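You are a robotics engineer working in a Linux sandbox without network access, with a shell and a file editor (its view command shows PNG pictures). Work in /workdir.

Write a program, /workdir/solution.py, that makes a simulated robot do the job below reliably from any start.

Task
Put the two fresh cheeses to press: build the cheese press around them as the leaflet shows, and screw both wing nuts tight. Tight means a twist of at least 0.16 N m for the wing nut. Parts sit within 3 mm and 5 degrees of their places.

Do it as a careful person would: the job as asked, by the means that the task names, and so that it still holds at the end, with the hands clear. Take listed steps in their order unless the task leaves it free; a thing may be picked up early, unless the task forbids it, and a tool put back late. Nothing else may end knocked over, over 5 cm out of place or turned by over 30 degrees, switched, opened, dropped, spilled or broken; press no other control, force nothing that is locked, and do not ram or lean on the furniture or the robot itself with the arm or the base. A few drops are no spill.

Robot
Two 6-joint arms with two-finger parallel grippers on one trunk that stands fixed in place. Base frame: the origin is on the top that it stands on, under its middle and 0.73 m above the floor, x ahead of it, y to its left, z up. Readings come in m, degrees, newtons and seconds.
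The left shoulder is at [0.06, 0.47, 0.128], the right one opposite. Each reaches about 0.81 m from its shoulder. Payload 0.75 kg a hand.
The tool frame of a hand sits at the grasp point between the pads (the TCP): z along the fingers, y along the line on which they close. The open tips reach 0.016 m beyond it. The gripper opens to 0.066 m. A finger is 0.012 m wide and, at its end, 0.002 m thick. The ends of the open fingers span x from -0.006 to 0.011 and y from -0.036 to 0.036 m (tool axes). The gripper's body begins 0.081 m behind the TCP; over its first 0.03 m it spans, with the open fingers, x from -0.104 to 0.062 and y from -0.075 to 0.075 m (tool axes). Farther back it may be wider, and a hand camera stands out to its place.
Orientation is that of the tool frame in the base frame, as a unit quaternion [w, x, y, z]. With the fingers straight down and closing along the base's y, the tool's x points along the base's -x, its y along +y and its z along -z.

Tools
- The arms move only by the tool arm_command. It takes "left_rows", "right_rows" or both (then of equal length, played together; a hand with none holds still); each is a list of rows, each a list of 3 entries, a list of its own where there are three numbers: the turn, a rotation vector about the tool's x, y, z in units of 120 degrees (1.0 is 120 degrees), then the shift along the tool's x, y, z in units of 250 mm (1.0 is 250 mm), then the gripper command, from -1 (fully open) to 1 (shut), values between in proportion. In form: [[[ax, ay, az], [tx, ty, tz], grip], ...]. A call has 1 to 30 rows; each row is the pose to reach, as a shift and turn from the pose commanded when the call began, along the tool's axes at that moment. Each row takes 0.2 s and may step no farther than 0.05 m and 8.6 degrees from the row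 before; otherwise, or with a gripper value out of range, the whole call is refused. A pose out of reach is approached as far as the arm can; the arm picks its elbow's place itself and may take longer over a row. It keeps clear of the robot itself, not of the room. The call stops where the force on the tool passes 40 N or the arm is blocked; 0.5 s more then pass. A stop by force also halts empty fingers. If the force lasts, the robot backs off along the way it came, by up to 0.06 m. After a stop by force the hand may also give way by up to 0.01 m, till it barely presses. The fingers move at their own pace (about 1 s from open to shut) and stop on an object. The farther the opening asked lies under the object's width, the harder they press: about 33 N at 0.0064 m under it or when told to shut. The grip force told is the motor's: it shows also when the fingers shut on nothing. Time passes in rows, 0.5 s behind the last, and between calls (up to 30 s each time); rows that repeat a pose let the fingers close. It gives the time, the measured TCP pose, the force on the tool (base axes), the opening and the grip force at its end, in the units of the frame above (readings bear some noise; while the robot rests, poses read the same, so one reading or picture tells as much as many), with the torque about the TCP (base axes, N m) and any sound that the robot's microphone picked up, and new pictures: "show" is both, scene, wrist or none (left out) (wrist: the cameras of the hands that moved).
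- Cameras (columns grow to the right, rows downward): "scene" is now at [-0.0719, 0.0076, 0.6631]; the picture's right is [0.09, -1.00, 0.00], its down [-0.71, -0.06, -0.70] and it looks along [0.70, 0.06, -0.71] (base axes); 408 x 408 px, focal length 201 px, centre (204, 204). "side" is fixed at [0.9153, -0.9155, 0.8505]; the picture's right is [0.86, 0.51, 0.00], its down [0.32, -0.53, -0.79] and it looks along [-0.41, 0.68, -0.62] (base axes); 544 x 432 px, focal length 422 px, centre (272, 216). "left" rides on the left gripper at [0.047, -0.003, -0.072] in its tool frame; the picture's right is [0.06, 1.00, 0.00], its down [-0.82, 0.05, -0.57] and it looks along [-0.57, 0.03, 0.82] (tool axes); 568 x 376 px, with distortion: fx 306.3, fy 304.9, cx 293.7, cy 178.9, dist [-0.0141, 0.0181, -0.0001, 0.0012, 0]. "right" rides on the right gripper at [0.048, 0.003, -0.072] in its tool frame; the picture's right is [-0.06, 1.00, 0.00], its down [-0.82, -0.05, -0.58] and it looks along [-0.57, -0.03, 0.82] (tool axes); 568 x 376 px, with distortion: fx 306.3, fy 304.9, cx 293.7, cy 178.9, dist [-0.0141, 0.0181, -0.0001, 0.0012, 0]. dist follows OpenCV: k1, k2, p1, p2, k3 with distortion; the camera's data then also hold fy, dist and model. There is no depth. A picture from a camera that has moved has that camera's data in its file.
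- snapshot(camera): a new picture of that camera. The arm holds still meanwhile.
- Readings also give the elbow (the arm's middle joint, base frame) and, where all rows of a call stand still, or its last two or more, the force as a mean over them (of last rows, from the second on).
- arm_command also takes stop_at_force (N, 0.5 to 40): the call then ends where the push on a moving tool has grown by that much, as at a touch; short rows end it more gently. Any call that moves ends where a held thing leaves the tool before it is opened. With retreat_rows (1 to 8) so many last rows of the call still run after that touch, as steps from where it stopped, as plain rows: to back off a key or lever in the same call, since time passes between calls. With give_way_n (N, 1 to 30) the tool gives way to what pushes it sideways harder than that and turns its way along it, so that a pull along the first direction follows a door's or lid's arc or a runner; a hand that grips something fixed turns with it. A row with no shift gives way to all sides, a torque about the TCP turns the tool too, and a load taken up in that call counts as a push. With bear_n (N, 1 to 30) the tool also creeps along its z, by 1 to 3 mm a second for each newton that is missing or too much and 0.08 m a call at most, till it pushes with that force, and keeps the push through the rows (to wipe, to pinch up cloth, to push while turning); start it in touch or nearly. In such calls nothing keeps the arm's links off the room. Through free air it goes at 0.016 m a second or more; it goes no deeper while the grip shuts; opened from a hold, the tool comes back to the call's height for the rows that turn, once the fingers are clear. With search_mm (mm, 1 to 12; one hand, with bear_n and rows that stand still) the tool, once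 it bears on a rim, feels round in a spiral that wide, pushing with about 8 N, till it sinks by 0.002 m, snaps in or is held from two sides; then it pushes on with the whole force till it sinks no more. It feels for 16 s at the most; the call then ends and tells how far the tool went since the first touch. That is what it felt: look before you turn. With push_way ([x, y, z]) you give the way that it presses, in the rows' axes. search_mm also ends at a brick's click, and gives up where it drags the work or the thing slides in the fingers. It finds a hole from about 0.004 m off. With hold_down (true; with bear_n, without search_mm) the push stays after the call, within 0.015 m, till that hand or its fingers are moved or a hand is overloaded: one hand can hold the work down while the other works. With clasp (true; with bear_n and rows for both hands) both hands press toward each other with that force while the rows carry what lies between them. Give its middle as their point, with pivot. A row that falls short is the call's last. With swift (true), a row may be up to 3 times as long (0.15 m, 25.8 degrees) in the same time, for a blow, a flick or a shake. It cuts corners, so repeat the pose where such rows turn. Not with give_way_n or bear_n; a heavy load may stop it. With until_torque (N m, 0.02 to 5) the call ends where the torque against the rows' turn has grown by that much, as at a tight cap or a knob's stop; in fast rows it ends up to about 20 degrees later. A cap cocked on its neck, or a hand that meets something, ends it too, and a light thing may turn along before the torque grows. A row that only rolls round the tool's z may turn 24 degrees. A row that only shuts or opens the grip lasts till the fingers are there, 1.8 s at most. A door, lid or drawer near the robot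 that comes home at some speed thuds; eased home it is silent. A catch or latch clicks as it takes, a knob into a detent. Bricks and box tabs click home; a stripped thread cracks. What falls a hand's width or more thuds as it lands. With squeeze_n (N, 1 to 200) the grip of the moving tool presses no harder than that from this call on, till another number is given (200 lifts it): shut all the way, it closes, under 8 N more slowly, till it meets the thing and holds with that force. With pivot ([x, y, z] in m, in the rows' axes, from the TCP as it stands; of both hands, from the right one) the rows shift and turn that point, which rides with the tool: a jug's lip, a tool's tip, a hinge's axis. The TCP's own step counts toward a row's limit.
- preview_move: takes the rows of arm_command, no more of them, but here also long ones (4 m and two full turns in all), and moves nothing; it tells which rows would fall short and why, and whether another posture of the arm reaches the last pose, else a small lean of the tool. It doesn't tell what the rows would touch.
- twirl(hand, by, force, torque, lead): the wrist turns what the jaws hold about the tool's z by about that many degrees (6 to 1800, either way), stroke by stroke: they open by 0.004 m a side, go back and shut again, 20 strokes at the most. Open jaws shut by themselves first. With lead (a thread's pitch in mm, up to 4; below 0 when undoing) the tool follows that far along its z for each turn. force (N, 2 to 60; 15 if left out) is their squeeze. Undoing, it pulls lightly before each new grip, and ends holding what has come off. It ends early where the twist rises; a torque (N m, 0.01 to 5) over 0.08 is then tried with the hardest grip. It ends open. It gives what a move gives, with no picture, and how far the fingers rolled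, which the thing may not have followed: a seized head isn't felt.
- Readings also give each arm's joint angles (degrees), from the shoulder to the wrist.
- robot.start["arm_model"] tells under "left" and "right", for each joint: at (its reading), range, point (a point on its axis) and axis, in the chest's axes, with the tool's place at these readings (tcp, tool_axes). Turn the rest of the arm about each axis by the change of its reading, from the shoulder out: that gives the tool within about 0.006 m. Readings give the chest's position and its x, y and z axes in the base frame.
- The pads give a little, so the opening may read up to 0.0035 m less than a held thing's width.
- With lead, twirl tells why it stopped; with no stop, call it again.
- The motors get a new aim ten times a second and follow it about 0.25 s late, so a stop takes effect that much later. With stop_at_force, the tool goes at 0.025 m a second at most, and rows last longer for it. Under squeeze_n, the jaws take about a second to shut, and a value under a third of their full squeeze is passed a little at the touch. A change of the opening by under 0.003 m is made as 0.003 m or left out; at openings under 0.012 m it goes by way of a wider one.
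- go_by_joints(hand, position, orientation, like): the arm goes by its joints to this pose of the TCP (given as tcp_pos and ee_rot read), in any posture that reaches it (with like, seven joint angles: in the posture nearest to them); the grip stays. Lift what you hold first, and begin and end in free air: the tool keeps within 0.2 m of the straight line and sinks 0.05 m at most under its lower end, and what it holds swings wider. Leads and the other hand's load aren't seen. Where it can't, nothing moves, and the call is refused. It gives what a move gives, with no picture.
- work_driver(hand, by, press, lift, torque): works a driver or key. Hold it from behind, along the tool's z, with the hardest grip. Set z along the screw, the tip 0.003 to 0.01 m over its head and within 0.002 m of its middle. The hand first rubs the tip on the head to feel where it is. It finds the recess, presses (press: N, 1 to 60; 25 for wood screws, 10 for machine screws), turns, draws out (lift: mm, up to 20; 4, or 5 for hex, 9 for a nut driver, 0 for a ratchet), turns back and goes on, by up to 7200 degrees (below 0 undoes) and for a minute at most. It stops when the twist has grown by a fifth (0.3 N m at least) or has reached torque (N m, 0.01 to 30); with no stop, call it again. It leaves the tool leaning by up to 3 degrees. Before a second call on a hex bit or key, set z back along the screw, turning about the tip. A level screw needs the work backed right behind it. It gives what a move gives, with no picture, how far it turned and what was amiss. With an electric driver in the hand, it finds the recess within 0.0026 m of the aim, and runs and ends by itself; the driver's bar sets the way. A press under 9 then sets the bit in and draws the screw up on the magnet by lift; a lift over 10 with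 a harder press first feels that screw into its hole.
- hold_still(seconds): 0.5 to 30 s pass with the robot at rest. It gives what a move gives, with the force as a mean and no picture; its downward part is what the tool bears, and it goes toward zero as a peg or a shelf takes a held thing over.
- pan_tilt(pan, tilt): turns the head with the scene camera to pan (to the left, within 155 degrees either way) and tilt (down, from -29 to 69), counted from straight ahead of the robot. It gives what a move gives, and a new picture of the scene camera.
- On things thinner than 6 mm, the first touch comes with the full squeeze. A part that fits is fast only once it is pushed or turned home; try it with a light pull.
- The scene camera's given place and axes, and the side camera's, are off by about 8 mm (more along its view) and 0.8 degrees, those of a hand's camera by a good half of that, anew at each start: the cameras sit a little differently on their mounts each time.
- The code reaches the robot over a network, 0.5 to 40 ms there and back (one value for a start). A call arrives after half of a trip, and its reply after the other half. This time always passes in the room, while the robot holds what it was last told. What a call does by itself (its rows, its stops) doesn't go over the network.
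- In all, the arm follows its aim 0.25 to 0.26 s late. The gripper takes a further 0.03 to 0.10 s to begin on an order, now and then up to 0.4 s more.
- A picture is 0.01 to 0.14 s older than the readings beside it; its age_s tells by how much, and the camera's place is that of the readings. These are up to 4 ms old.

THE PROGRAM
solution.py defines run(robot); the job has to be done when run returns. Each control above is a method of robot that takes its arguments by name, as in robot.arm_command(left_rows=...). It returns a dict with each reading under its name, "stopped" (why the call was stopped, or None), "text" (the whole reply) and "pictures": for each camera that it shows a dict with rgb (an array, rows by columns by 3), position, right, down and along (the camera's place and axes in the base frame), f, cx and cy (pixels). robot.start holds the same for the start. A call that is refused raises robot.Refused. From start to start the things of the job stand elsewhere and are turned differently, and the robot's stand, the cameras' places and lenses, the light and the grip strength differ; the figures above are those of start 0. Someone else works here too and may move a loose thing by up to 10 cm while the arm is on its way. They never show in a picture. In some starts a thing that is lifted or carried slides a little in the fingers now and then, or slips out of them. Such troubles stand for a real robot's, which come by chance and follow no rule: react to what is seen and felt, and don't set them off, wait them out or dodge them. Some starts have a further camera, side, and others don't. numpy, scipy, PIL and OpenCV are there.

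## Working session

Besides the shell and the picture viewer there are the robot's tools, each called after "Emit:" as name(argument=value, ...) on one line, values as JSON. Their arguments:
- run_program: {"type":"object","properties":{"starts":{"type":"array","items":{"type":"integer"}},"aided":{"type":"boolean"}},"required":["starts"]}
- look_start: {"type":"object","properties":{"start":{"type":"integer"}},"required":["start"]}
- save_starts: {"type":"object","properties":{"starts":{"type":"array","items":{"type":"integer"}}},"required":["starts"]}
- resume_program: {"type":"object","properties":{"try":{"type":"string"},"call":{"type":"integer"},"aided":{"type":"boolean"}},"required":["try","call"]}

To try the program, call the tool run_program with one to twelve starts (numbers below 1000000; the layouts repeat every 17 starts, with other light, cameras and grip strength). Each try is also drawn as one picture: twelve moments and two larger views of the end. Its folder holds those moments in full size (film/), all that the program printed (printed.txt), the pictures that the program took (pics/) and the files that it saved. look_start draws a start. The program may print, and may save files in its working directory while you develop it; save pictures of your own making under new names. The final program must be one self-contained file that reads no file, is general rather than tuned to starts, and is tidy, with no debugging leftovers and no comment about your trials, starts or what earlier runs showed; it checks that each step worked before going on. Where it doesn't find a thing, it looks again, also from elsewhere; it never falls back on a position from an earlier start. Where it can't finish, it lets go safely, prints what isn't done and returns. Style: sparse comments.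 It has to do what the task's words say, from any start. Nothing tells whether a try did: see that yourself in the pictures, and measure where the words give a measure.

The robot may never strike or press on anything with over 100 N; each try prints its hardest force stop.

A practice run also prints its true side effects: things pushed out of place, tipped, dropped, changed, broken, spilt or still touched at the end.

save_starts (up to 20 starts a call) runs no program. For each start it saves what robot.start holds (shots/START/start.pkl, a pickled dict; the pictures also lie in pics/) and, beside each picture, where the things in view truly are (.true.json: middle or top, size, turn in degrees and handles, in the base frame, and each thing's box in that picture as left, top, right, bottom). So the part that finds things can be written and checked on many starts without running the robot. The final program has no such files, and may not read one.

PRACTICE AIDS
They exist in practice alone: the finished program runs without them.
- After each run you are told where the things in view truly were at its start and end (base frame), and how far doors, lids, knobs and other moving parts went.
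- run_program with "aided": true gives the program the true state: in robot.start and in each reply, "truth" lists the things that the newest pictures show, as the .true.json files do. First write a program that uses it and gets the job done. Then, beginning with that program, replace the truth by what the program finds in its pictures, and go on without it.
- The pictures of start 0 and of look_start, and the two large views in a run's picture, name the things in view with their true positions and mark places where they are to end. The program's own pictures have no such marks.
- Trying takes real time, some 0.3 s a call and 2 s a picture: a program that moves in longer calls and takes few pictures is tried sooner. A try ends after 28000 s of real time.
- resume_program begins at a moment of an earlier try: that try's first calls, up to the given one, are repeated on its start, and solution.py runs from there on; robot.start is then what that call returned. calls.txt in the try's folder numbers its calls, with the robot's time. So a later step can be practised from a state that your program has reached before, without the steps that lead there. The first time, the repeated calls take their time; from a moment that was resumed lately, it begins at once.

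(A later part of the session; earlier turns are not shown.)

Emit:
run_program(starts=[195,196,197,198,199,200,201,202,203,204])

```text
start 195: the program ran to its end; ended at 1618 s after 701 calls; force stops 0; side effects: none; picture: runs/068_start195/film.png
truly, at the start (base frame, m): cheese press base middle [0.453, 0.059, 0.08], turned 118.0 degrees; whey pan middle [0.47, -0.295, 0.019], turned -180.0 degrees; press bar middle [0.48, -0.158, 0.019], turned -4.0 degrees; cheese hoop middle [0.619, 0.276, 0.034], turned 125.0 degrees; fresh cheese middle [0.478, 0.331, 0.025], turned 74.0 degrees; cheese follower middle [0.483, 0.253, 0.028], turned 88.0 degrees; press spring middle [0.631, -0.384, 0.015], turned -94.0 degrees; spring collar middle [0.468, -0.369, 0.015], turned 55.0 degrees; cheese hoop middle [0.67, 0.41, 0.031], turned -91.0 degrees; fresh cheese middle [0.525, 0.42, 0.025], turned -172.0 degrees; cheese follower middle [0.423, 0.467, 0.028], turned -72.0 degrees; press spring middle [0.637, -0.205, 0.025], turned 166.0 degrees; spring collar middle [0.623, -0.289, 0.015], turned -171.0 degrees; wing nut middle [0.536, -0.384, 0.008], turned -71.0 degrees; wing nut middle [0.488, -0.214, 0.018], turned 16.0 degrees; leaflet middle [0.207, -0.081, 0.133], turned 87.0 degrees
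truly, at the end (base frame, m): cheese press base middle [0.406, 0.023, 0.08], turned 86.0 degrees; whey pan middle [0.406, 0.022, 0.027], turned -94.0 degrees; press bar middle [0.407, 0.023, 0.101], turned 86.0 degrees; cheese hoop middle [0.403, -0.018, 0.046], turned 139.0 degrees; fresh cheese middle [0.402, -0.018, 0.041], turned 78.0 degrees; cheese follower middle [0.403, -0.019, 0.074], turned -25.0 degrees; press spring middle [0.399, -0.08, 0.125], turned -108.0 degrees; spring collar middle [0.399, -0.079, 0.145], turned -78.0 degrees; cheese hoop middle [0.41, 0.062, 0.046], turned -62.0 degrees; fresh cheese middle [0.411, 0.062, 0.041], turned 22.0 degrees; cheese follower middle [0.41, 0.062, 0.074], turned -17.0 degrees; press spring middle [0.415, 0.123, 0.125], turned 178.0 degrees; spring collar middle [0.414, 0.124, 0.145], turned -108.0 degrees; wing nut middle [0.399, -0.079, 0.162], turned -28.0 degrees; wing nut middle [0.414, 0.125, 0.162], turned -161.0 degrees; cheese hoop board middle [0.503, 0.355, 0.005], turned 88.0 degrees
The press is built and both wing nuts are tight.

start 196: the program ran to its end; ended at 1759 s after 774 calls; force stops 0; side effects: none; picture: runs/068_start196/film.png
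truly, at the start (base frame, m): cheese press base middle [0.467, 0.076, 0.08], turned 79.0 degrees; whey pan middle [0.434, -0.349, 0.019], turned -90.0 degrees; press bar middle [0.529, -0.175, 0.019], turned -177.0 degrees; cheese hoop middle [0.54, 0.493, 0.03], turned -67.0 degrees; fresh cheese middle [0.499, 0.276, 0.025], turned -114.0 degrees; cheese follower middle [0.418, 0.346, 0.028], turned 31.0 degrees; press spring middle [0.64, -0.38, 0.015], turned -15.0 degrees; spring collar middle [0.655, -0.289, 0.015], turned 93.0 degrees; cheese hoop middle [0.655, 0.431, 0.034], turned 51.0 degrees; fresh cheese middle [0.669, 0.328, 0.025], turned 79.0 degrees; cheese follower middle [0.424, 0.453, 0.028], turned 136.0 degrees; press spring middle [0.595, -0.306, 0.025], turned -166.0 degrees; spring collar middle [0.517, -0.371, 0.015], turned -91.0 degrees; wing nut middle [0.613, -0.222, 0.018], turned 8.0 degrees; wing nut middle [0.459, -0.123, 0.008], turned -120.0 degrees; cheese hoop board middle [0.524, 0.354, 0.005], turned 90.0 degrees
truly, at the end (base frame, m): cheese press base middle [0.428, 0.015, 0.08], turned 89.0 degrees; whey pan middle [0.428, 0.014, 0.027], turned -92.0 degrees; press bar middle [0.428, 0.015, 0.101], turned -91.0 degrees; cheese hoop middle [0.429, 0.054, 0.046], turned -142.0 degrees; fresh cheese middle [0.426, -0.026, 0.041], turned -134.0 degrees; cheese follower middle [0.426, -0.025, 0.074], turned -171.0 degrees; press spring middle [0.426, -0.085, 0.125], turned -1.0 degrees; spring collar middle [0.431, 0.117, 0.145], turned 155.0 degrees; cheese hoop middle [0.426, -0.025, 0.046], turned 45.0 degrees; fresh cheese middle [0.428, 0.054, 0.041], turned 21.0 degrees; cheese follower middle [0.429, 0.054,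 0.074], turned -59.0 degrees; press spring middle [0.431, 0.116, 0.125], turned -92.0 degrees; spring collar middle [0.426, -0.087, 0.145], turned -121.0 degrees; wing nut middle [0.431, 0.117, 0.162], turned 112.0 degrees; wing nut middle [0.425, -0.087, 0.162], turned -175.0 degrees; cheese hoop board middle [0.524, 0.354, 0.005], turned 90.0 degrees
The press is built and both wing nuts are tight.

start 197: the program ran to its end; ended at 1807 s after 790 calls; force stops 0; side effects: none; picture: runs/068_start197/film.png
truly, at the start (base frame, m): cheese press base middle [0.49, -0.049, 0.08], turned -24.0 degrees; whey pan middle [0.381, -0.398, 0.019], turned 95.0 degrees; press bar middle [0.509, -0.275, 0.019], turned -177.0 degrees; cheese hoop middle [0.616, 0.388, 0.03], turned -2.0 degrees; fresh cheese middle [0.428, 0.114, 0.021], turned -122.0 degrees; cheese follower middle [0.51, 0.23, 0.028], turned 150.0 degrees; press spring middle [0.657, -0.459, 0.025], turned 91.0 degrees; spring collar middle [0.614, -0.477, 0.011], turned -126.0 degrees; cheese hoop middle [0.663, 0.21, 0.034], turned -55.0 degrees; fresh cheese middle [0.357, 0.329, 0.02], turned -99.0 degrees; cheese follower middle [0.483, 0.364, 0.028], turned 19.0 degrees; press spring middle [0.548, -0.47, 0.025], turned 86.0 degrees; spring collar middle [0.583, -0.417, 0.015], turned -67.0 degrees; wing nut middle [0.632, -0.337, 0.021], turned 93.0 degrees; wing nut middle [0.58, -0.339, 0.021], turned 93.0 degrees; leaflet middle [0.193, -0.141, 0.133], turned 94.0 degrees
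truly, at the end (base frame, m): cheese press base middle [0.379, -0.065, 0.08], turned -87.0 degrees; whey pan middle [0.379, -0.066, 0.027], turned 93.0 degrees; press bar middle [0.379, -0.065, 0.101], turned -87.0 degrees; cheese hoop middle [0.378, -0.027, 0.046], turned -60.0 degrees; fresh cheese middle [0.379, -0.108, 0.041], turned -79.0 degrees; cheese follower middle [0.381, -0.106, 0.074], turned -148.0 degrees; press spring middle [0.385, -0.167, 0.125], turned 90.0 degrees; spring collar middle [0.384, -0.167, 0.145], turned -71.0 degrees; cheese hoop middle [0.381, -0.106, 0.046], turned -56.0 degrees; fresh cheese middle [0.376, -0.028, 0.041], turned 5.0 degrees; cheese follower middle [0.378, -0.027, 0.074], turned 70.0 degrees; press spring middle [0.374, 0.036, 0.125], turned -120.0 degrees; spring collar middle [0.373, 0.036, 0.145], turned -59.0 degrees; wing nut middle [0.384, -0.167, 0.162], turned 100.0 degrees; wing nut middle [0.373, 0.036, 0.162], turned 173.0 degrees; press bar board middle [0.513, -0.355, 0.009], turned 93.0 degrees
The press is built and both wing nuts are tight.

start 198: the program ran to its end; ended at 1588 s after 685 calls; force stops 0; side effects: none; picture: runs/068_start198/film.png
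truly, at the start (base frame, m): cheese press base middle [0.494, -0.031, 0.08], turned 174.0 degrees; whey pan middle [0.47, -0.395, 0.019], turned -180.0 degrees; press bar middle [0.521, -0.238, 0.019], turned -17.0 degrees; cheese hoop middle [0.646, 0.196, 0.034], turned 128.0 degrees; fresh cheese middle [0.516, 0.207, 0.025], turned 137.0 degrees; cheese follower middle [0.44, 0.153, 0.028], turned 167.0 degrees; press spring middle [0.639, -0.314, 0.025], turned -145.0 degrees; spring collar middle [0.616, -0.484, 0.005], turned -43.0 degrees; cheese hoop middle [0.626, 0.35, 0.034], turned -5.0 degrees; fresh cheese middle [0.399, 0.35, 0.025], turned -180.0 degrees; cheese follower middle [0.355, 0.273, 0.024], turned -1.0 degrees; press spring middle [0.465, -0.495, 0.009], turned 0.0 degrees; spring collar middle [0.39, -0.316, 0.015], turned 119.0 degrees; wing nut middle [0.626, -0.397, 0.018], turned 135.0 degrees; wing nut middle [0.593, -0.338, 0.021], turned 90.0 degrees; leaflet middle [0.179, -0.071, 0.133], turned 90.0 degrees
truly, at the end (base frame, m): cheese press base middle [0.366, -0.031, 0.08], turned 85.0 degrees; whey pan middle [0.366, -0.031, 0.027], turned 84.0 degrees; press bar middle [0.366, -0.031, 0.101], turned 85.0 degrees; cheese hoop middle [0.363, -0.071, 0.046], turned 118.0 degrees; fresh cheese middle [0.363, -0.071, 0.041], turned 66.0 degrees; cheese follower middle [0.362, -0.072, 0.074], turned 102.0 degrees; press spring middle [0.376, 0.07, 0.125], turned -95.0 degrees; spring collar middle [0.357, -0.132, 0.145], turned -136.0 degrees; cheese hoop middle [0.371, 0.009, 0.046], turned 43.0 degrees; fresh cheese middle [0.37, 0.01, 0.041], turned -120.0 degrees; cheese follower middle [0.371, 0.01, 0.074], turned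 152.0 degrees; press spring middle [0.357, -0.131, 0.125], turned -138.0 degrees; spring collar middle [0.375, 0.071, 0.145], turned 57.0 degrees; wing nut middle [0.357, -0.133, 0.162], turned 48.0 degrees; wing nut middle [0.375, 0.07, 0.162], turned 139.0 degrees; press bar board middle [0.525, -0.35, 0.009], turned 90.0 degrees
The press is built and both wing nuts are tight.

start 199: the program ran to its end; ended at 1813 s after 763 calls; force stops 0; side effects: none; picture: runs/068_start199/film.png
truly, at the start (base frame, m): cheese press base middle [0.434, 0.032, 0.08], turned -149.0 degrees; whey pan middle [0.352, -0.407, 0.019], turned -91.0 degrees; press bar middle [0.444, -0.232, 0.019], turned 1.0 degrees; cheese hoop middle [0.573, 0.25, 0.034], turned 90.0 degrees; fresh cheese middle [0.468, 0.212, 0.025], turned -51.0 degrees; cheese follower middle [0.371, 0.22, 0.028], turned -13.0 degrees; press spring middle [0.537, -0.409, 0.025], turned -94.0 degrees; spring collar middle [0.596, -0.339, 0.015], turned 96.0 degrees; cheese hoop middle [0.609, 0.346, 0.034], turned -136.0 degrees; fresh cheese middle [0.304, 0.381, 0.02], turned -8.0 degrees; cheese follower middle [0.411, 0.379, 0.028], turned 175.0 degrees; press spring middle [0.473, -0.427, 0.025], turned 99.0 degrees; spring collar middle [0.589, -0.404, 0.015], turned -175.0 degrees; wing nut middle [0.605, -0.24, 0.018], turned 15.0 degrees; wing nut middle [0.434, -0.13, 0.008], turned -123.0 degrees; leaflet middle [0.16, -0.051, 0.133], turned 89.0 degrees
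truly, at the end (base frame, m): cheese press base middle [0.352, -0.008, 0.08], turned -91.0 degrees; whey pan middle [0.351, -0.008, 0.027], turned 89.0 degrees; press bar middle [0.352, -0.008, 0.101], turned 90.0 degrees; cheese hoop middle [0.351, -0.048, 0.046], turned 100.0 degrees; fresh cheese middle [0.35, -0.047, 0.041], turned -32.0 degrees; cheese follower middle [0.351, -0.047, 0.074], turned -149.0 degrees; press spring middle [0.351, -0.11, 0.125], turned -141.0 degrees; spring collar middle [0.354, 0.094, 0.145], turned 72.0 degrees; cheese hoop middle [0.353, 0.032, 0.046], turned -131.0 degrees; fresh cheese middle [0.353, 0.03, 0.041], turned 77.0 degrees; cheese follower middle [0.353, 0.032, 0.074], turned -79.0 degrees; press spring middle [0.352, 0.095, 0.125], turned 32.0 degrees; spring collar middle [0.352, -0.11, 0.145], turned -143.0 degrees; wing nut middle [0.353, 0.094, 0.162], turned 171.0 degrees; wing nut middle [0.351, -0.11, 0.162], turned -160.0 degrees; press bar board middle [0.472, -0.312, 0.009], turned 96.0 degrees
The press is built and both wing nuts are tight.

start 200: the program ran to its end; ended at 1561 s after 665 calls; force stops 0; side effects: none; picture: runs/068_start200/film.png
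truly, at the start (base frame, m): cheese press base middle [0.459, -0.055, 0.08], turned 92.0 degrees; whey pan middle [0.466, -0.405, 0.019], turned -180.0 degrees; press bar middle [0.441, -0.31, 0.019], turned 10.0 degrees; cheese hoop middle [0.4, 0.184, 0.034], turned 42.0 degrees; fresh cheese middle [0.498, 0.116, 0.022], turned -167.0 degrees; cheese follower middle [0.565, 0.224, 0.028], turned -175.0 degrees; press spring middle [0.623, -0.325, 0.025], turned -105.0 degrees; spring collar middle [0.602, -0.485, 0.012], turned -132.0 degrees; cheese hoop middle [0.633, 0.315, 0.034], turned 166.0 degrees; fresh cheese middle [0.532, 0.354, 0.025], turned 22.0 degrees; cheese follower middle [0.378, 0.284, 0.024], turned -57.0 degrees; press spring middle [0.419, -0.475, 0.025], turned 10.0 degrees; spring collar middle [0.615, -0.394, 0.015], turned 3.0 degrees; wing nut middle [0.659, -0.402, 0.018], turned -64.0 degrees; wing nut middle [0.42, -0.227, 0.008], turned 136.0 degrees; leaflet middle [0.212, 0.044, 0.133], turned 93.0 degrees
truly, at the end (base frame, m): cheese press base middle [0.406, -0.024, 0.08], turned 93.0 degrees; whey pan middle [0.405, -0.025, 0.027], turned 93.0 degrees; press bar middle [0.406, -0.025, 0.101], turned -87.0 degrees; cheese hoop middle [0.406, -0.064, 0.046], turned 50.0 degrees; fresh cheese middle [0.406, -0.065, 0.041], turned -143.0 degrees; cheese follower middle [0.406, -0.064, 0.074], turned -153.0 degrees; press spring middle [0.403, 0.077, 0.125], turned -83.0 degrees; spring collar middle [0.411, -0.127, 0.145], turned -69.0 degrees; cheese hoop middle [0.403, 0.015, 0.046], turned 125.0 degrees; fresh cheese middle [0.404, 0.015, 0.041], turned -106.0 degrees; cheese follower middle [0.402, 0.015, 0.074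], turned 106.0 degrees; press spring middle [0.41, -0.127, 0.125], turned 166.0 degrees; spring collar middle [0.401, 0.078, 0.145], turned 96.0 degrees; wing nut middle [0.411, -0.126, 0.162], turned 24.0 degrees; wing nut middle [0.401, 0.077, 0.162], turned 119.0 degrees; press bar board middle [0.521, -0.36, 0.009], turned 90.0 degrees
The press is built and both wing nuts are tight.

start 201: the program ran to its end; ended at 1602 s after 692 calls; force stops 0; side effects: none; picture: runs/068_start201/film.png
truly, at the start (base frame, m): cheese press base middle [0.492, 0.06, 0.08], turned 27.0 degrees; whey pan middle [0.47, -0.295, 0.019], turned 180.0 degrees; press bar middle [0.445, -0.137, 0.019], turned 161.0 degrees; cheese hoop middle [0.62, 0.287, 0.034], turned 86.0 degrees; fresh cheese middle [0.517, 0.314, 0.025], turned -71.0 degrees; cheese follower middle [0.413, 0.332, 0.028], turned -108.0 degrees; press spring middle [0.645, -0.34, 0.025], turned 90.0 degrees; spring collar middle [0.528, -0.378, 0.011], turned -134.0 degrees; cheese hoop middle [0.679, 0.399, 0.034], turned -24.0 degrees; fresh cheese middle [0.508, 0.46, 0.025], turned -73.0 degrees; cheese follower middle [0.374, 0.425, 0.026], turned 116.0 degrees; press spring middle [0.603, -0.315, 0.025], turned -125.0 degrees; spring collar middle [0.416, -0.377, 0.011], turned 167.0 degrees; wing nut middle [0.593, -0.378, 0.009], turned -111.0 degrees; wing nut middle [0.597, -0.218, 0.018], turned -4.0 degrees; leaflet middle [0.192, 0.106, 0.133], turned 87.0 degrees
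truly, at the end (base frame, m): cheese press base middle [0.372, 0.06, 0.08], turned 85.0 degrees; whey pan middle [0.372, 0.06, 0.027], turned -95.0 degrees; press bar middle [0.371, 0.061, 0.101], turned 85.0 degrees; cheese hoop middle [0.369, 0.02, 0.046], turned 57.0 degrees; fresh cheese middle [0.368, 0.021, 0.041], turned 0.0 degrees; cheese follower middle [0.37, 0.02, 0.074], turned 69.0 degrees; press spring middle [0.363, -0.042, 0.125], turned 85.0 degrees; spring collar middle [0.363, -0.041, 0.145], turned 27.0 degrees; cheese hoop middle [0.376, 0.1, 0.046], turned -9.0 degrees; fresh cheese middle [0.376, 0.1, 0.041], turned 153.0 degrees; cheese follower middle [0.376, 0.1, 0.074], turned -148.0 degrees; press spring middle [0.378, 0.161, 0.125], turned -134.0 degrees; spring collar middle [0.381, 0.162, 0.145], turned -51.0 degrees; wing nut middle [0.363, -0.041, 0.162], turned -124.0 degrees; wing nut middle [0.38, 0.162, 0.162], turned 128.0 degrees; cheese hoop board middle [0.526, 0.344, 0.005], turned 86.0 degrees
The press is built and both wing nuts are tight.

start 202: the program ran to its end; ended at 1689 s after 720 calls; force stops 0; side effects: none; picture: runs/068_start202/film.png
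truly, at the start (base frame, m): cheese press base middle [0.459, -0.056, 0.08], turned 111.0 degrees; whey pan middle [0.43, -0.395, 0.019], turned -163.0 degrees; press bar middle [0.511, -0.286, 0.019], turned -175.0 degrees; cheese hoop middle [0.696, 0.148, 0.03], turned 73.0 degrees; fresh cheese middle [0.504, 0.182, 0.025], turned 84.0 degrees; cheese follower middle [0.415, 0.134, 0.028], turned -27.0 degrees; press spring middle [0.645, -0.445, 0.025], turned 95.0 degrees; spring collar middle [0.641, -0.395, 0.015], turned 95.0 degrees; cheese hoop middle [0.699, 0.348, 0.03], turned -56.0 degrees; fresh cheese middle [0.514, 0.36, 0.025], turned -137.0 degrees; cheese follower middle [0.432, 0.331, 0.028], turned -154.0 degrees; press spring middle [0.516, -0.478, 0.025], turned 84.0 degrees; spring collar middle [0.556, -0.424, 0.015], turned 159.0 degrees; wing nut middle [0.562, -0.482, 0.018], turned 38.0 degrees; wing nut middle [0.585, -0.348, 0.021], turned 95.0 degrees; leaflet middle [0.199, -0.052, 0.133], turned 89.0 degrees
truly, at the end (base frame, m): cheese press base middle [0.381, -0.035, 0.08], turned 90.0 degrees; whey pan middle [0.381, -0.035, 0.027], turned 90.0 degrees; press bar middle [0.381, -0.035, 0.101], turned -90.0 degrees; cheese hoop middle [0.381, -0.075, 0.046], turned -57.0 degrees; fresh cheese middle [0.381, -0.073, 0.041], turned -7.0 degrees; cheese follower middle [0.382, -0.075, 0.074], turned -46.0 degrees; press spring middle [0.383, -0.136, 0.125], turned 98.0 degrees; spring collar middle [0.382, -0.137, 0.145], turned 59.0 degrees; cheese hoop middle [0.382, 0.005, 0.046], turned 78.0 degrees; fresh cheese middle [0.382, 0.005, 0.041], turned 71.0 degrees; cheese follower middle [0.383, 0.005, 0.074], turned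 -82.0 degrees; press spring middle [0.383, 0.067, 0.125], turned -103.0 degrees; spring collar middle [0.382, 0.067, 0.145], turned -179.0 degrees; wing nut middle [0.381, -0.137, 0.162], turned 36.0 degrees; wing nut middle [0.381, 0.067, 0.162], turned 171.0 degrees; press bar board middle [0.517, -0.366, 0.009], turned 95.0 degrees
The press is built and both wing nuts are tight.

start 203: the program ran to its end; ended at 1809 s after 787 calls; force stops 0; side effects: none; picture: runs/068_start203/film.png
truly, at the start (base frame, m): cheese press base middle [0.484, 0.079, 0.08], turned 5.0 degrees; whey pan middle [0.462, -0.39, 0.017], turned 108.0 degrees; press bar middle [0.525, -0.17, 0.019], turned -180.0 degrees; cheese hoop middle [0.62, 0.486, 0.03], turned -73.0 degrees; fresh cheese middle [0.501, 0.253, 0.025], turned -131.0 degrees; cheese follower middle [0.419, 0.329, 0.028], turned -154.0 degrees; press spring middle [0.598, -0.401, 0.01], turned -2.0 degrees; spring collar middle [0.645, -0.29, 0.015], turned 90.0 degrees; cheese hoop middle [0.59, 0.389, 0.034], turned -178.0 degrees; fresh cheese middle [0.502, 0.443, 0.025], turned 86.0 degrees; cheese follower middle [0.401, 0.455, 0.028], turned 97.0 degrees; press spring middle [0.582, -0.298, 0.025], turned -113.0 degrees; spring collar middle [0.655, -0.357, 0.015], turned -124.0 degrees; wing nut middle [0.667, -0.25, 0.017], turned 171.0 degrees; wing nut middle [0.533, -0.217, 0.018], turned 173.0 degrees; cheese hoop board middle [0.515, 0.348, 0.005], turned 86.0 degrees
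truly, at the end (base frame, m): cheese press base middle [0.401, 0.031, 0.08], turned 78.0 degrees; whey pan middle [0.402, 0.032, 0.027], turned -102.0 degrees; press bar middle [0.402, 0.031, 0.101], turned -102.0 degrees; cheese hoop middle [0.411, 0.071, 0.046], turned -101.0 degrees; fresh cheese middle [0.394, -0.009, 0.041], turned -113.0 degrees; cheese follower middle [0.395, -0.008, 0.074], turned -22.0 degrees; press spring middle [0.381, -0.068, 0.125], turned -164.0 degrees; spring collar middle [0.424, 0.131, 0.145], turned 68.0 degrees; cheese hoop middle [0.394, -0.007, 0.046], turned 113.0 degrees; fresh cheese middle [0.411, 0.071, 0.041], turned 115.0 degrees; cheese follower middle [0.411, 0.072, 0.074], turned 113.0 degrees; press spring middle [0.425, 0.131, 0.125], turned -166.0 degrees; spring collar middle [0.38, -0.068, 0.145], turned -98.0 degrees; wing nut middle [0.38, -0.068, 0.162], turned 56.0 degrees; wing nut middle [0.423, 0.131, 0.162], turned -170.0 degrees; cheese hoop board middle [0.515, 0.348, 0.005], turned 86.0 degrees
The press is built and both wing nuts are tight.

start 204: the program ran to its end; ended at 1276 s after 482 calls; force stops 0; side effects: none; picture: runs/068_start204/film.png
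truly, at the start (base frame, m): cheese press base middle [0.473, 0.076, 0.08], turned 9.0 degrees; whey pan middle [0.465, -0.286, 0.019], turned 179.0 degrees; press bar middle [0.438, -0.101, 0.016], turned 163.0 degrees; cheese hoop middle [0.674, 0.229, 0.03], turned 153.0 degrees; fresh cheese middle [0.555, 0.247, 0.025], turned -55.0 degrees; cheese follower middle [0.453, 0.292, 0.028], turned 30.0 degrees; press spring middle [0.598, -0.348, 0.025], turned -118.0 degrees; spring collar middle [0.506, -0.368, 0.012], turned 7.0 degrees; cheese hoop middle [0.69, 0.402, 0.03], turned 1.0 degrees; fresh cheese middle [0.495, 0.443, 0.025], turned -135.0 degrees; cheese follower middle [0.385, 0.393, 0.028], turned -63.0 degrees; press spring middle [0.646, -0.379, 0.015], turned -113.0 degrees; spring collar middle [0.588, -0.284, 0.015], turned 89.0 degrees; wing nut middle [0.634, -0.264, 0.018], turned -90.0 degrees; wing nut middle [0.506, -0.205, 0.018], turned -13.0 degrees; leaflet middle [0.18, 0.088, 0.133], turned 91.0 degrees
truly, at the end (base frame, m): cheese press base middle [0.379, 0.079, 0.08], turned 81.0 degrees; whey pan middle [0.378, 0.078, 0.027], turned -99.0 degrees; press bar middle [0.379, 0.08, 0.101], turned 81.0 degrees; cheese hoop middle [0.372, 0.038, 0.046], turned 142.0 degrees; fresh cheese middle [0.371, 0.038, 0.041], turned -93.0 degrees; cheese follower middle [0.373, 0.037, 0.074], turned -141.0 degrees; press spring middle [0.522, 0.044, 0.015], turned -55.0 degrees; spring collar middle [0.506, -0.368, 0.012], turned 7.0 degrees; cheese hoop middle [0.385, 0.117, 0.046], turned 18.0 degrees; fresh cheese middle [0.385, 0.116, 0.041], turned 81.0 degrees; cheese follower middle [0.386, 0.117, 0.074], turned 146.0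 degrees; press spring middle [0.646, -0.379, 0.015], turned -113.0 degrees; spring collar middle [0.588, -0.284, 0.015], turned 89.0 degrees; wing nut middle [0.634, -0.266, 0.018], turned -90.0 degrees; wing nut middle [0.504, -0.205, 0.018], turned -13.0 degrees; cheese hoop board middle [0.516, 0.342, 0.005], turned 88.0 degrees
Stopped: the spring has moved. Not done: place a spring, place a spring, place a collar, place a collar, place a wing nut, place a wing nut
```

```bash
cd /workdir; ls runs/068_start204 | head; cat runs/068_start204/printed.txt; tail -60 runs/068_start204/calls.txt | cut -c1-220; ls runs/068_start204/pics | tail -30; cmp solution.py dev/final.py && echo same
```

```text
calls.txt
film
film.png
pics
printed.txt
solution.py
Stopped: the spring has moved. Not done: place a spring, place a spring, place a collar, place a collar, place a wing nut, place a wing nut
423 1126.7 s arm_command
424 1128.9 s arm_command
425 1131.3 s arm_command
426 1132.4 s go_by_joints
427 1133.9 s arm_command
428 1135.1 s arm_command
429 1136.8 s arm_command
430 1139.8 s arm_command
431 1140.5 s go_by_joints
432 1144.8 s arm_command
433 1146.3 s arm_command
434 1150.9 s arm_command
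435 1152.9 s arm_command
436 1157.0 s arm_command
437 1161.0 s arm_command
438 1162.0 s go_by_joints
439 1166.7 s arm_command
440 1167.4 s go_by_joints
441 1169.0 s arm_command
442 1170.5 s arm_command
443 1175.1 s arm_command
444 1177.1 s arm_command
445 1181.2 s arm_command
446 1185.1 s arm_command
447 1186.2 s go_by_joints
448 1190.8 s arm_command
449 1191.6 s go_by_joints
450 1193.1 s arm_command
451 1194.7 s arm_command
452 1199.2 s arm_command
453 1201.3 s arm_command
454 1204.9 s arm_command
455 1208.5 s arm_command
456 1209.5 s go_by_joints
457 1213.7 s arm_command
458 1214.5 s go_by_joints
459 1216.1 s arm_command
460 1217.7 s arm_command
461 1222.2 s arm_command
462 1224.3 s arm_command
463 1226.5 s arm_command
464 1227.7 s go_by_joints
465 1229.2 s arm_command
466 1230.4 s arm_command
467 1232.1 s arm_command
468 1235.1 s arm_command
469 1235.8 s go_by_joints
470 1239.8 s arm_command
471 1241.4 s arm_command
472 1245.1 s arm_command
473 1248.9 s arm_command
474 1252.8 s arm_command
475 1257.2 s arm_command
476 1259.3 s arm_command
477 1263.4 s arm_command
478 1267.4 s arm_command
479 1268.6 s go_by_joints
480 1273.5 s arm_command
481 1274.2 s go_by_joints
482 1275.8 s arm_command
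474_left.json
474_left.png
476_left.json
476_left.png
486_left.json
486_left.png
489_left.json
489_left.png
495_left.json
495_left.png
498_left.json
498_left.png
504_left.json
504_left.png
508_left.json
508_left.png
514_left.json
514_left.png
516_left.json
516_left.png
525_left.json
525_left.png
526_left.json
526_left.png
527_left.json
527_left.png
528_left.json
528_left.png
531_left.json
531_left.png
same
```

View /workdir/runs/068_start204/film.png

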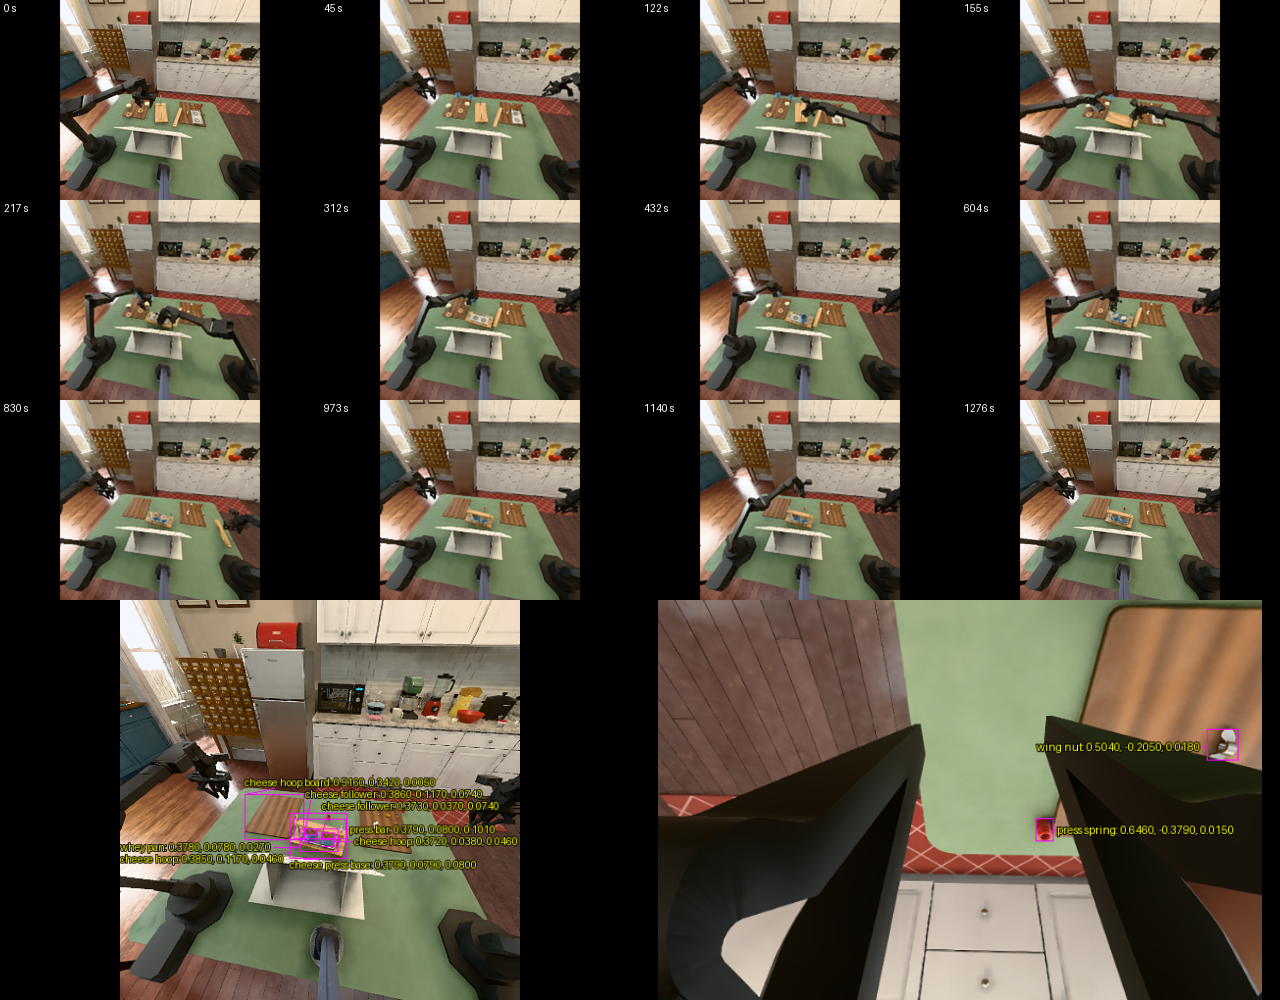

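```bash
cd /workdir/dev; export OMP_NUM_THREADS=1 OPENBLAS_NUM_THREADS=1; ls ../runs/068_start204/pics | grep png | tail -70 | tr '\n' ' '; cat sheet.py; grep -n "has moved" -r src | head
```

```text
316_right.png 317_left.png 317_right.png 322_left.png 322_right.png 325_left.png 326_left.png 327_right.png 331_right.png 334_right.png 335_right.png 340_right.png 341_right.png 345_right.png 346_right.png 349_right.png 351_right.png 352_right.png 356_right.png 357_right.png 360_left.png 361_left.png 361_right.png 368_left.png 368_right.png 371_left.png 371_right.png 381_left.png 381_right.png 383_left.png 383_right.png 388_left.png 388_right.png 391_right.png 392_right.png 393_left.png 397_right.png 399_right.png 400_right.png 406_right.png 407_right.png 411_right.png 412_right.png 415_left.png 418_left.png 424_left.png 427_left.png 433_left.png 437_left.png 443_left.png 446_left.png 455_left.png 459_left.png 465_left.png 468_left.png 474_left.png 476_left.png 486_left.png 489_left.png 495_left.png 498_left.png 504_left.png 508_left.png 514_left.png 516_left.png 525_left.png 526_left.png 527_left.png 528_left.png 531_left.png import sys,glob,cv2,numpy as np,os
d,a,b=sys.argv[1],int(sys.argv[2]),int(sys.argv[3]); cols=int(sys.argv[4]) if len(sys.argv)>4 else 5
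fs=[f for f in sorted(glob.glob(f'/workdir/runs/{d}/pics/*.png'),key=lambda f:int(os.path.basename(f).split('_')[0])) if a<=int(os.path.basename(f).split('_')[0])<=b]
w=1500//cols; ims=[]
for f in fs:
    im=cv2.resize(cv2.imread(f),(w,w*376//568),interpolation=cv2.INTER_AREA); cv2.putText(im,os.path.basename(f)[:-4],(3,14),0,.5,(0,255,255),1); ims.append(im)
while len(ims)%cols: ims.append(ims[0]*0)
cv2.imwrite('/workdir/dev/m.png',np.vstack([np.hstack(ims[i:i+cols]) for i in range(0,len(ims),cols)]))
src/i_handle.py:125:                raise Trouble(f"the {thing.kind.name} has moved")
```

```bash
cd /workdir/dev; ls src; wc -l src/*; cat build.sh make.sh
```

```text
a_geom.py
b_shapes.py
c_kinds.py
d_arm.py
e_view.py
f_belief.py
g_motion.py
h_look.py
h_seek.py
i_grip.py
i_handle.py
j_press.py
k_screw.py
l_job.py
   123 src/a_geom.py
   118 src/b_shapes.py
    91 src/c_kinds.py
   214 src/d_arm.py
   243 src/e_view.py
    92 src/f_belief.py
   178 src/g_motion.py
   144 src/h_look.py
   230 src/h_seek.py
   147 src/i_grip.py
   339 src/i_handle.py
   203 src/j_press.py
    87 src/k_screw.py
   111 src/l_job.py
  2320 total
cd /workdir/dev; cat src/*.py > lib.py; cat >> lib.py <<'F'


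def note(*a):
    print(*[round(float(x), 2) if isinstance(x, float) else x.round(1) if isinstance(x, np.ndarray) else x for x in a], flush=True)
F
cd /workdir/dev; cat src/*.py | grep -v '^ *note(' | cat -s > /tmp/sol.py
python - <<'F'
import re,ast
s=open('/tmp/sol.py').read()
s=re.sub(r'\n+(?=(class |def |# -----))',r'\n\n\n',s)
s=re.sub(r'(# -{20,}[^\n]*)\n+(?=\S)',lambda m:m.group(1)+'\n\n',s)
ast.parse(s); open('/workdir/dev/final.py','w').write(s.rstrip()+'\n')
F
wc final.py
```

```bash
cd /workdir/dev; python sheet.py 068_start204 391 531 6; cat src/i_handle.py
```

```text
# ---------------------------------------------------------------- handling

BUMPED = doubt(0.7, 0.05, 0.05, 0.4)
BUILDING_SITE = 0.28  # how far to either side the press may come to stand
# The tilts at which an overturned part is let go on its way up; from the lesser a follower rights itself.
STAGES = {NUT: (90,), FOLLOWER: (35, 122)}


def sliding(thing, twist=0):
    """How a held part may shift between the pads."""
    tool = thing.parent.pose()
    J = block_diag(tool[:3, :3], tool[:3, :3])
    lever = thing.pose()[:3, 3] - apply(tool, thing.parent.grip.contact)
    J[:3, 3:] = np.radians(np.cross(tool[:3, :3].T, lever)).T / MM
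    return J @ np.diag(np.square([3, 0.4, 4, 1.5 + twist, 8 + twist / 2, 2 + twist / 2])) @ J.T


class Handler(Finder):
    """Picks parts up and puts them down."""

    whim = np.zeros((3, 3))  # a random bias against some directions of the tool, so that new tries differ

    @property
    def base(self):
        return self.all_of(BASE)[0]

    def choices(self, thing, places, *options):
        """The choices for taking hold of a part anew."""
        return Choices(self, thing, self.arms, holds_on(thing.kind), places, *options)

    def as_held(self, thing, places, *options, leeway=2 * MM):
        """The choices for a part that stays in the hand as it is."""
        arm = thing.parent
        return Choices(self, thing, [arm], [(arm.grip, inv(thing.local), 0)], places, *options, leeway=leeway)

    def onward(self, thing, seat):
        """The choices for putting a part into a seat; none if it only has to make way for the base."""
        return [] if seat.kind is BASE else [self.choices(thing, [seat.goals()], seat.rise, True)]

    def rests(self, thing, seat):
        """The places where a part could lie in the open, on the table or on a tray."""
        kind, found = thing.kind, []
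        spots = np.array(list(product(np.arange(0.24, 0.63, 0.048), np.arange(-0.48, 0.49, 0.048), [0])))
        spots = self.ground(spots[np.abs(spots[:, 1]) >= BUILDING_SITE * (seat.kind is BASE)], thing)
        stances, tilt = [np.eye(4)], angle(thing.lay[:3, 2], Z)
        if 10 < tilt < 180 - 10 * kind.flips:
            stances.append(pose(R=turn(turn_onto(thing.lay[2, :3], Z))))
        stances += [pose(R=turn(X * stage)) for stage in STAGES.get(kind, ()) if stage < tilt - 10]
        for stance in stances:
            corners = apply(stance, kind.corners)
            half = np.abs(corners).max(0)[:2] + 0.012
            patch = np.array(list(product(*[np.linspace(-h, h, int(h / 0.005) + 2) for h in half], [0.006])))
            for yaw in range(0, kind.spin or 1, 30) if stance is stances[0] else range(0, 360, 45):
                points = spots[:, None] + patch @ turn(Z * yaw).T
                level = np.abs(self.gaps(np.pad(points, ((0, 0), (0, 0), (0, 1))), [thing]) - 0.006) < 1.5 * MM
                posts = np.linalg.norm(np.abs(points[..., :2]) - SHOULDERS["left"][:2], axis=2) - POST_RADIUS
                free = (level & (posts > 0.02) & (np.abs(points) < [0.66, 0.53, 0.02]).all(2)).all(1)
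                found += [likenesses(kind, flat(*spot - Z * corners[:, 2].min(), yaw) @ stance) for spot in spots[free]]
        found = found[::len(found) // 700 + 1]
        for bar in self.all_of(BAR):
            if bar.parent and kind.radius < 0.025:
                T = flat(*bar.pose()[:2, 3], bar.pose()[2, 3] + BAR.half[2] + kind.half[2], heading(bar.pose()[:3, 0]))
                found += [likenesses(kind, T @ flat(x, 0, 0, yaw))
                          for x in (-0.04, 0, 0.04) for yaw in range(0, kind.spin or 1, 30)]
        if not found:
            raise Trouble(f"there is no room to put the {kind.name} down")
        return found

    def inspect(self, thing):
        """Takes a close look at a part before a grip is chosen."""
        views = self.close_look(thing)
        merit = self.track(views, thing, doubt(5, 1, 12 if thing.kind is NUT else 2, 8))
        note("   inspect %.2f" % merit, len(views))
        for view in views:
            for missed in [thing] * int(merit < LEAST) + view.missing:
                if not missed.faint and not missed.parent:
                    raise Lost(missed)

    def plan(self, thing, seat):
        """The arm, grip and tool pose to pick a part up with, and whether it can go straight to its seat."""
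        thing.lay = thing.pose()
        here = self.choices(thing, [likenesses(thing.kind, thing.lay)])
        there = self.onward(thing, seat)
        cost, _, key = cheapest([here, *there]) if there else (np.inf, None, None)
        straight = True
        note("   direct", cost, key is not None and here.keys[key][0].side)
        if cost > 7:
            rests = self.choices(thing, self.rests(thing, seat))
            staged = cheapest((here, rests), (rests, *there), limit=cost - 2)
            if staged[2] is None and key is None:
                rests.favour_upright(3)
                staged = cheapest((here, rests))
            if staged[2] is not None:
                key, straight = staged[2], False
                note("   staged", staged[0], here.keys[key][0].side, rests.pose(*staged[1:])[:3, 3] / MM)
        if key is None:
            return *self.last_resort(thing), False
        thing.local = here.pose(0, key)
        return *here.keys[key], straight

    def last_resort(self, thing):
        """The arm, grip and tool pose to get a part out of a corner in which its proper grips don't fit."""
        holds = rough_holds(thing.kind, thing.lay)
        for leeway in (0, 2 * MM) if holds else ():
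            here = Choices(self, thing, self.arms, holds, [[thing.lay]], 0.03, leeway=leeway)
            key = cheapest([here])[2]
            if key is not None:
                note("   rough", leeway, here.keys[key][0].side, here.keys[key][1].width / MM, here.keys[key][1].opening / MM)
                return here.keys[key]
        raise Lost(thing, "lies where no hand can get at it")

    def approach(self, arm, thing, grip, G):
        """Brings the open jaws around a part; G is the tool's pose in the part's frame."""
        arm.grip, planned = grip, thing.pose()
        self.set_jaws([arm], grip.opening)
        reply = self.travel(arm, arm.reach(backed(planned @ G, 0.07)), show="wrist")
        for back in (0.03, 0):
            merit = self.track([self.view(arm, reply)], thing, doubt(5, 1, 2, 6))
            note("   approach %.2f" % merit, step_to(planned, thing.pose()))
            if merit < LEAST and not thing.faint:
                raise Lost(thing)
            if norm((thing.pose() - planned)[:3, 3]) > 6 * MM:
                raise Trouble(f"the {thing.kind.name} has moved")
            reply = self.slide(arm, backed(thing.pose() @ G, back), show="wrist" if back else "none")
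        if (inv(arm.pose()) @ thing.pose() @ G)[2, 3] > 8 * MM:
            raise Lost(thing)
        self.settle(arm, thing.pose() @ G, 1.2, 1)

    def pick(self, arm, thing, grip, G):
        self.approach(arm, thing, grip, G)
        thing.faint = False
        self.set_jaws([arm], 0, grip.squeeze)
        note("   width %.1f" % (arm.width / MM))
        if not grip.fits(arm.width):
            raise Lost(thing)
        local = inv(arm.pose()) @ thing.pose()
        contact, squared = apply(local, grip.point), turn_onto(local[:3, :3] @ grip.axes[:, 1], Y)
        local = shifted(turned(local, squared * (1 if norm(squared) < 6 else 0.6), contact), -Y * contact[1])
        self.put(thing, arm, arm.pose() @ local, np.diag(np.square([1.5, 0.5, 1.5, 3, 3, 3])))
        self.slide(arm, shifted(arm.pose(), Z * 0.015), CREEP, free=False)
        view = self.view(arm, self.slide(arm, shifted(arm.pose(), Z * 0.03), show="wrist"))
        self.check_hold(thing, [view], norm(squared) / 2)
        note("   picked", step_to(local, thing.local))

    def check_hold(self, thing, views, twist=0):
        """Makes sure that a part is still in the hand, and sees how it lies there."""
        if not thing.parent.grip.fits(thing.parent.width):
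            raise Lost(thing)
        self.belief.loosen(thing, doubt(0.5, 0.5, 1, 1))
        merit = self.track(views, thing, sliding(thing, twist))
        if merit < 0.25:
            merit = self.track(views, thing, 5 * sliding(thing, twist))
        note("   hold %.2f" % merit, len(views))

    def bring(self, thing, tool):
        """Takes a held part through free air; gives the view from there."""
        arm = thing.parent
        views = [self.view(arm, self.travel(arm, arm.reach(tool), show="wrist"))]
        self.check_hold(thing, views)
        return views

    def check_base(self, views):
        """Makes sure that the base still stands where it is believed to."""
        def agrees(least):
            fits = [self.belief.observe(view, self.base, self.scenery(self.base), LEAST) for view in views]
            note("      base", np.array([[fit.merit * fit.taken, fit.share] for fit in fits]).ravel() * 100)
            return (all(fit.share < 0.15 for fit in fits)
                    or sum(fit.share * (fit.merit * fit.taken - least) for fit in fits) > 0)
        if not agrees(0.55):
            self.track(views, self.base, doubt(6, 0.2, 0.1, 3))
            if not agrees(0.48):
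                raise Lost(self.base)

    def release(self, arm, thing):
        """Lets go and backs off; gives the views on the way."""
        self.set_jaws([arm], arm.grip.opening)
        self.put(thing, None, thing.pose(), doubt(2, 2, 2, 2))
        return [self.view(arm, self.slide(arm, backed(arm.pose(), back), show="wrist")) for back in (0.03, 0.04)]

    def watch(self, thing, seat, earlier):
        """Has the other arm look at a held part and its seat from a new side."""
        arm, home = thing.parent, seat.tool(thing, seat.drop)
        points = np.vstack([thing.points(), apply(home @ thing.local, thing.kind.balls[:, :3])])
        coming = [arm.reach(home), arm.reach(backed(home, 0.07))]
        return self.behold(self.other(arm), points, unlike=earlier, coming=coming)

    def check_fit(self, thing, seat, views):
        """How far a held part is seen to be beside and above its seat."""
        self.check_base(views)
        self.check_hold(thing, views)
        note("      look", step_to(seat.target(0), thing.pose()))
        return seat.misfit(thing.pose())

    def probe(self, thing, seat, ledge, height):
        """Lowers a held part slowly; once it is on the rods, in small circles that slip it off their shoulders."""
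        arm, end = thing.parent, seat.tool(thing, height)
        if ledge == seat.entry:
            self.slide(arm, end, 2, free=False)
        else:
            helix = [shifted(seat.tool(thing, h), turn(Z * 60 * k) @ X * 2 * MM)
                     for k, h in enumerate(np.linspace(ledge + MM, height, 18))]
            self.follow({arm: arm.along(helix + [end])}, 2, free=False)

    def enter(self, thing, seat, ledge, sides):
        """Gets a held part past a ledge, hopping on it until it sinks in."""
        arm, inside = thing.parent, max(ledge - seat.sure, min(ledge / 2, 1.6 * MM))
        for attempt in range(12):
            self.slide(arm, seat.tool(thing, ledge + 6.5 * MM), free=ledge == seat.entry)
            if attempt % 3 == 0 and (attempt or ledge == seat.entry):
                sides += self.watch(thing, seat, sides)
            self.check_fit(thing, seat, self.views())
            self.settle(arm, seat.tool(thing, ledge + 3.5 * MM), seat.play / 2, 2)
            note("   hover", step_to(seat.target(ledge), thing.pose()), arm.q.round())
            for push in (2 * MM, 4 * MM):
                self.probe(thing, seat, ledge, inside - push)
                if seat.misfit(thing.pose())[1] < inside - 0.5 * MM:
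                    break
            else:
                self.belief.loosen(arm, np.diag(9 * ARM_DRIFT ** 2))
            note("   probe", push, step_to(seat.target(ledge), thing.pose()))
            self.belief.loosen(thing, doubt(1, 1, 2, 1))
            self.belief.loosen(self.base, BUMPED)
            aside, height = self.check_fit(thing, seat, self.views())
            note("   aside %.1f above %.1f" % (aside / MM, (height - inside) / MM))
            drift = (thing.pose() - seat.pose())[:3, 3] * [0.5, 0.5, 0]
            if height < inside and aside < (seat.play + 1.2) * MM + norm(seat.offset):
                seat.offset = drift
                return inside
            # The next hops aim against the drift, and then all round the seat.
            seat.offset = (-unit(drift) * min(norm(drift), 0.6 * MM) if attempt < 3
                           else turn(Z * 137.5 * (attempt + 1)) @ X * 1.2 * MM)
        raise Trouble(f"the {thing.kind.name} does not go in")

    def insert(self, thing, seat):
        """Lowers a held part into its seat while the other arm watches."""
        arm, goals = thing.parent, self.as_held(thing, [seat.goals()], seat.rise, True)
        if cheapest([goals])[2] is None:
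            raise Trouble(f"the {thing.kind.name} cannot be put in as it is held")
        seat.stance, seat.offset = (inv(seat.pose()) @ goals.pose(0, 0))[:3, :3], np.zeros(3)
        sides = self.bring(thing, seat.tool(thing, seat.entry + 0.02))
        self.check_base(sides)
        for ledge in seat.ledges:
            height = self.enter(thing, seat, ledge, sides)
        if height - seat.drop > 3 * MM:
            self.slide(arm, seat.tool(thing, seat.drop), CREEP, free=False)
            note("   down ", step_to(seat.target(0), thing.pose()))
        self.confirm(thing, seat, self.release(arm, thing) + [self.view(self.other(arm))])

    def look_into(self, thing, seat):
        """Close views of a seat from both arms."""
        points, views = apply(seat.pose(), thing.kind.balls[:, :3]), []
        for arm in self.arms:
            views += self.behold(arm, points, but=thing, unlike=views)
        return views

    def confirm(self, thing, seat, views, close=False):
        """Takes a part as seated unless close views, too, show it better somewhere else."""
        self.put(thing, None, seat.target(0), doubt(2, 2, 2, 2))
        self.belief.loosen(self.base, BUMPED)
        self.check_base(views)
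        for view in views:
            self.study(view, skip=thing)
        T, scenery = seat.target(0), self.scenery(thing)
        snug = doubt(seat.play * 0.7, 0.15, 0.15, 5 if thing.kind is NUT else 0.4)
        home = Fit(views, thing.kind, T, snug, scenery)
        midway = seat.entry / 2
        astray = Fit(views, thing.kind, shifted(T, Z * midway), doubt(2, midway / MM + 1, 4, 2), scenery)
        best = astray if astray.merit > home.merit + 0.05 else home
        aside, height = seat.misfit(best.pose)
        note("   confirm %.2f %.2f aside %.1f height %.1f" % (home.merit, astray.merit, aside / MM, height / MM), step_to(T, home.pose), step_to(T, astray.pose))
        if best.merit < LEAST * 0.8:
            raise Lost(thing)
        shade = 7 * (thing.kind is CHEESE)  # its rim is hard to see in the hoop
        if aside > (seat.play + 1.2 + shade) * MM or height > (1.8 + shade) * MM:
            self.put(thing, None, best.pose, doubt(1, 1, 1, 1))
            if close:
                raise Trouble(f"the {thing.kind.name} is not in its seat")
            return self.confirm(thing, seat, self.look_into(thing, seat) or views, True)
        self.put(thing, seat.parent.thing, T, snug)
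        for view in views:
            self.belief.observe(view, thing, scenery, LEAST)
        seat.thing = thing

    def staging(self, thing, seat):
        """Where to put a held part down so that it can next be taken to its seat or, failing that,
        be stood upright, be gripped at all, or just lie."""
        places = self.rests(thing, seat)
        now, later = self.as_held(thing, places, leeway=0), self.choices(thing, places)
        standing = [poses for poses in places if angle(poses[0][:3, 2], Z) < 40]
        upright = self.choices(thing, [np.vstack(standing[::len(standing) // 20 + 1])])
        lowest = max(apply(thing.local, thing.kind.corners)[:, 2].max(), PAD[2]) + 3 * MM
        grounds = [thing.kind.footing(poses[0]) for poses in places]
        anyhow = self.as_held(thing, [[pointing(ground + Z * lowest, azimuth, 0) @ thing.local
                                       for azimuth in range(0, 360, 30)] for ground in grounds])
        for choices, *legs in ((now, (later, *self.onward(thing, seat))), (now, (later, upright)), (now, [later]),
                               (now,), (anyhow,)):
            now.favour_upright(1)
            place = cheapest([choices], *legs)[1]
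            if place is not None:
                return choices.pose(place, 0)
        raise Trouble(f"the {thing.kind.name} cannot be put down as it is held")

    def set_down(self, arm, thing, seat):
        T = self.staging(thing, seat)
        self.bring(thing, shifted(T, Z * 0.03) @ inv(thing.local))
        self.slide(arm, shifted(T, Z * 4 * MM) @ inv(thing.local))
        self.slide(arm, T @ inv(thing.local), 2, free=False)
        views = self.release(arm, thing)
        self.lay(thing, pose(thing.pose()[:3, 3] * [1, 1, 0] + T[:3, 3] * Z, T[:3, :3]))
        merit = self.track(views, thing, doubt(4, 1, 5, 8))
        note("   set down %.2f" % merit, T[:3, 3] / MM, step_to(T, thing.pose()))
        if merit < LEAST:
            raise Lost(thing)

    def install(self, thing, seat):
        """Takes a part to its seat or, if one grip cannot do that, a stage nearer to it."""
        self.inspect(thing)
        arm, grip, G, straight = self.plan(thing, seat)
        self.park(self.other(arm))
        self.pick(arm, thing, grip, G)
        if straight:
            self.insert(thing, seat)
        else:
            self.set_down(arm, thing, seat)

    def engaged(self, arm):
        return bool(self.held(arm) or arm.pose()[2, 3] < self.floor() or self.room(arm, [arm.q], arm.width)[0] < 0.012)

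    def withdraw(self, arm):
        """Takes a hand up from among the things."""
        if not self.held(arm):
            self.set_jaws([arm], max(arm.width, arm.grip.opening if arm.grip else 0))
            self.slide(arm, backed(arm.pose(), 0.03), free=False)
        rise = np.clip(0.22 - arm.pose()[2, 3], 0.01, 0.1)
        self.slide(arm, shifted(arm.pose(), Z * rise), free=False)
```

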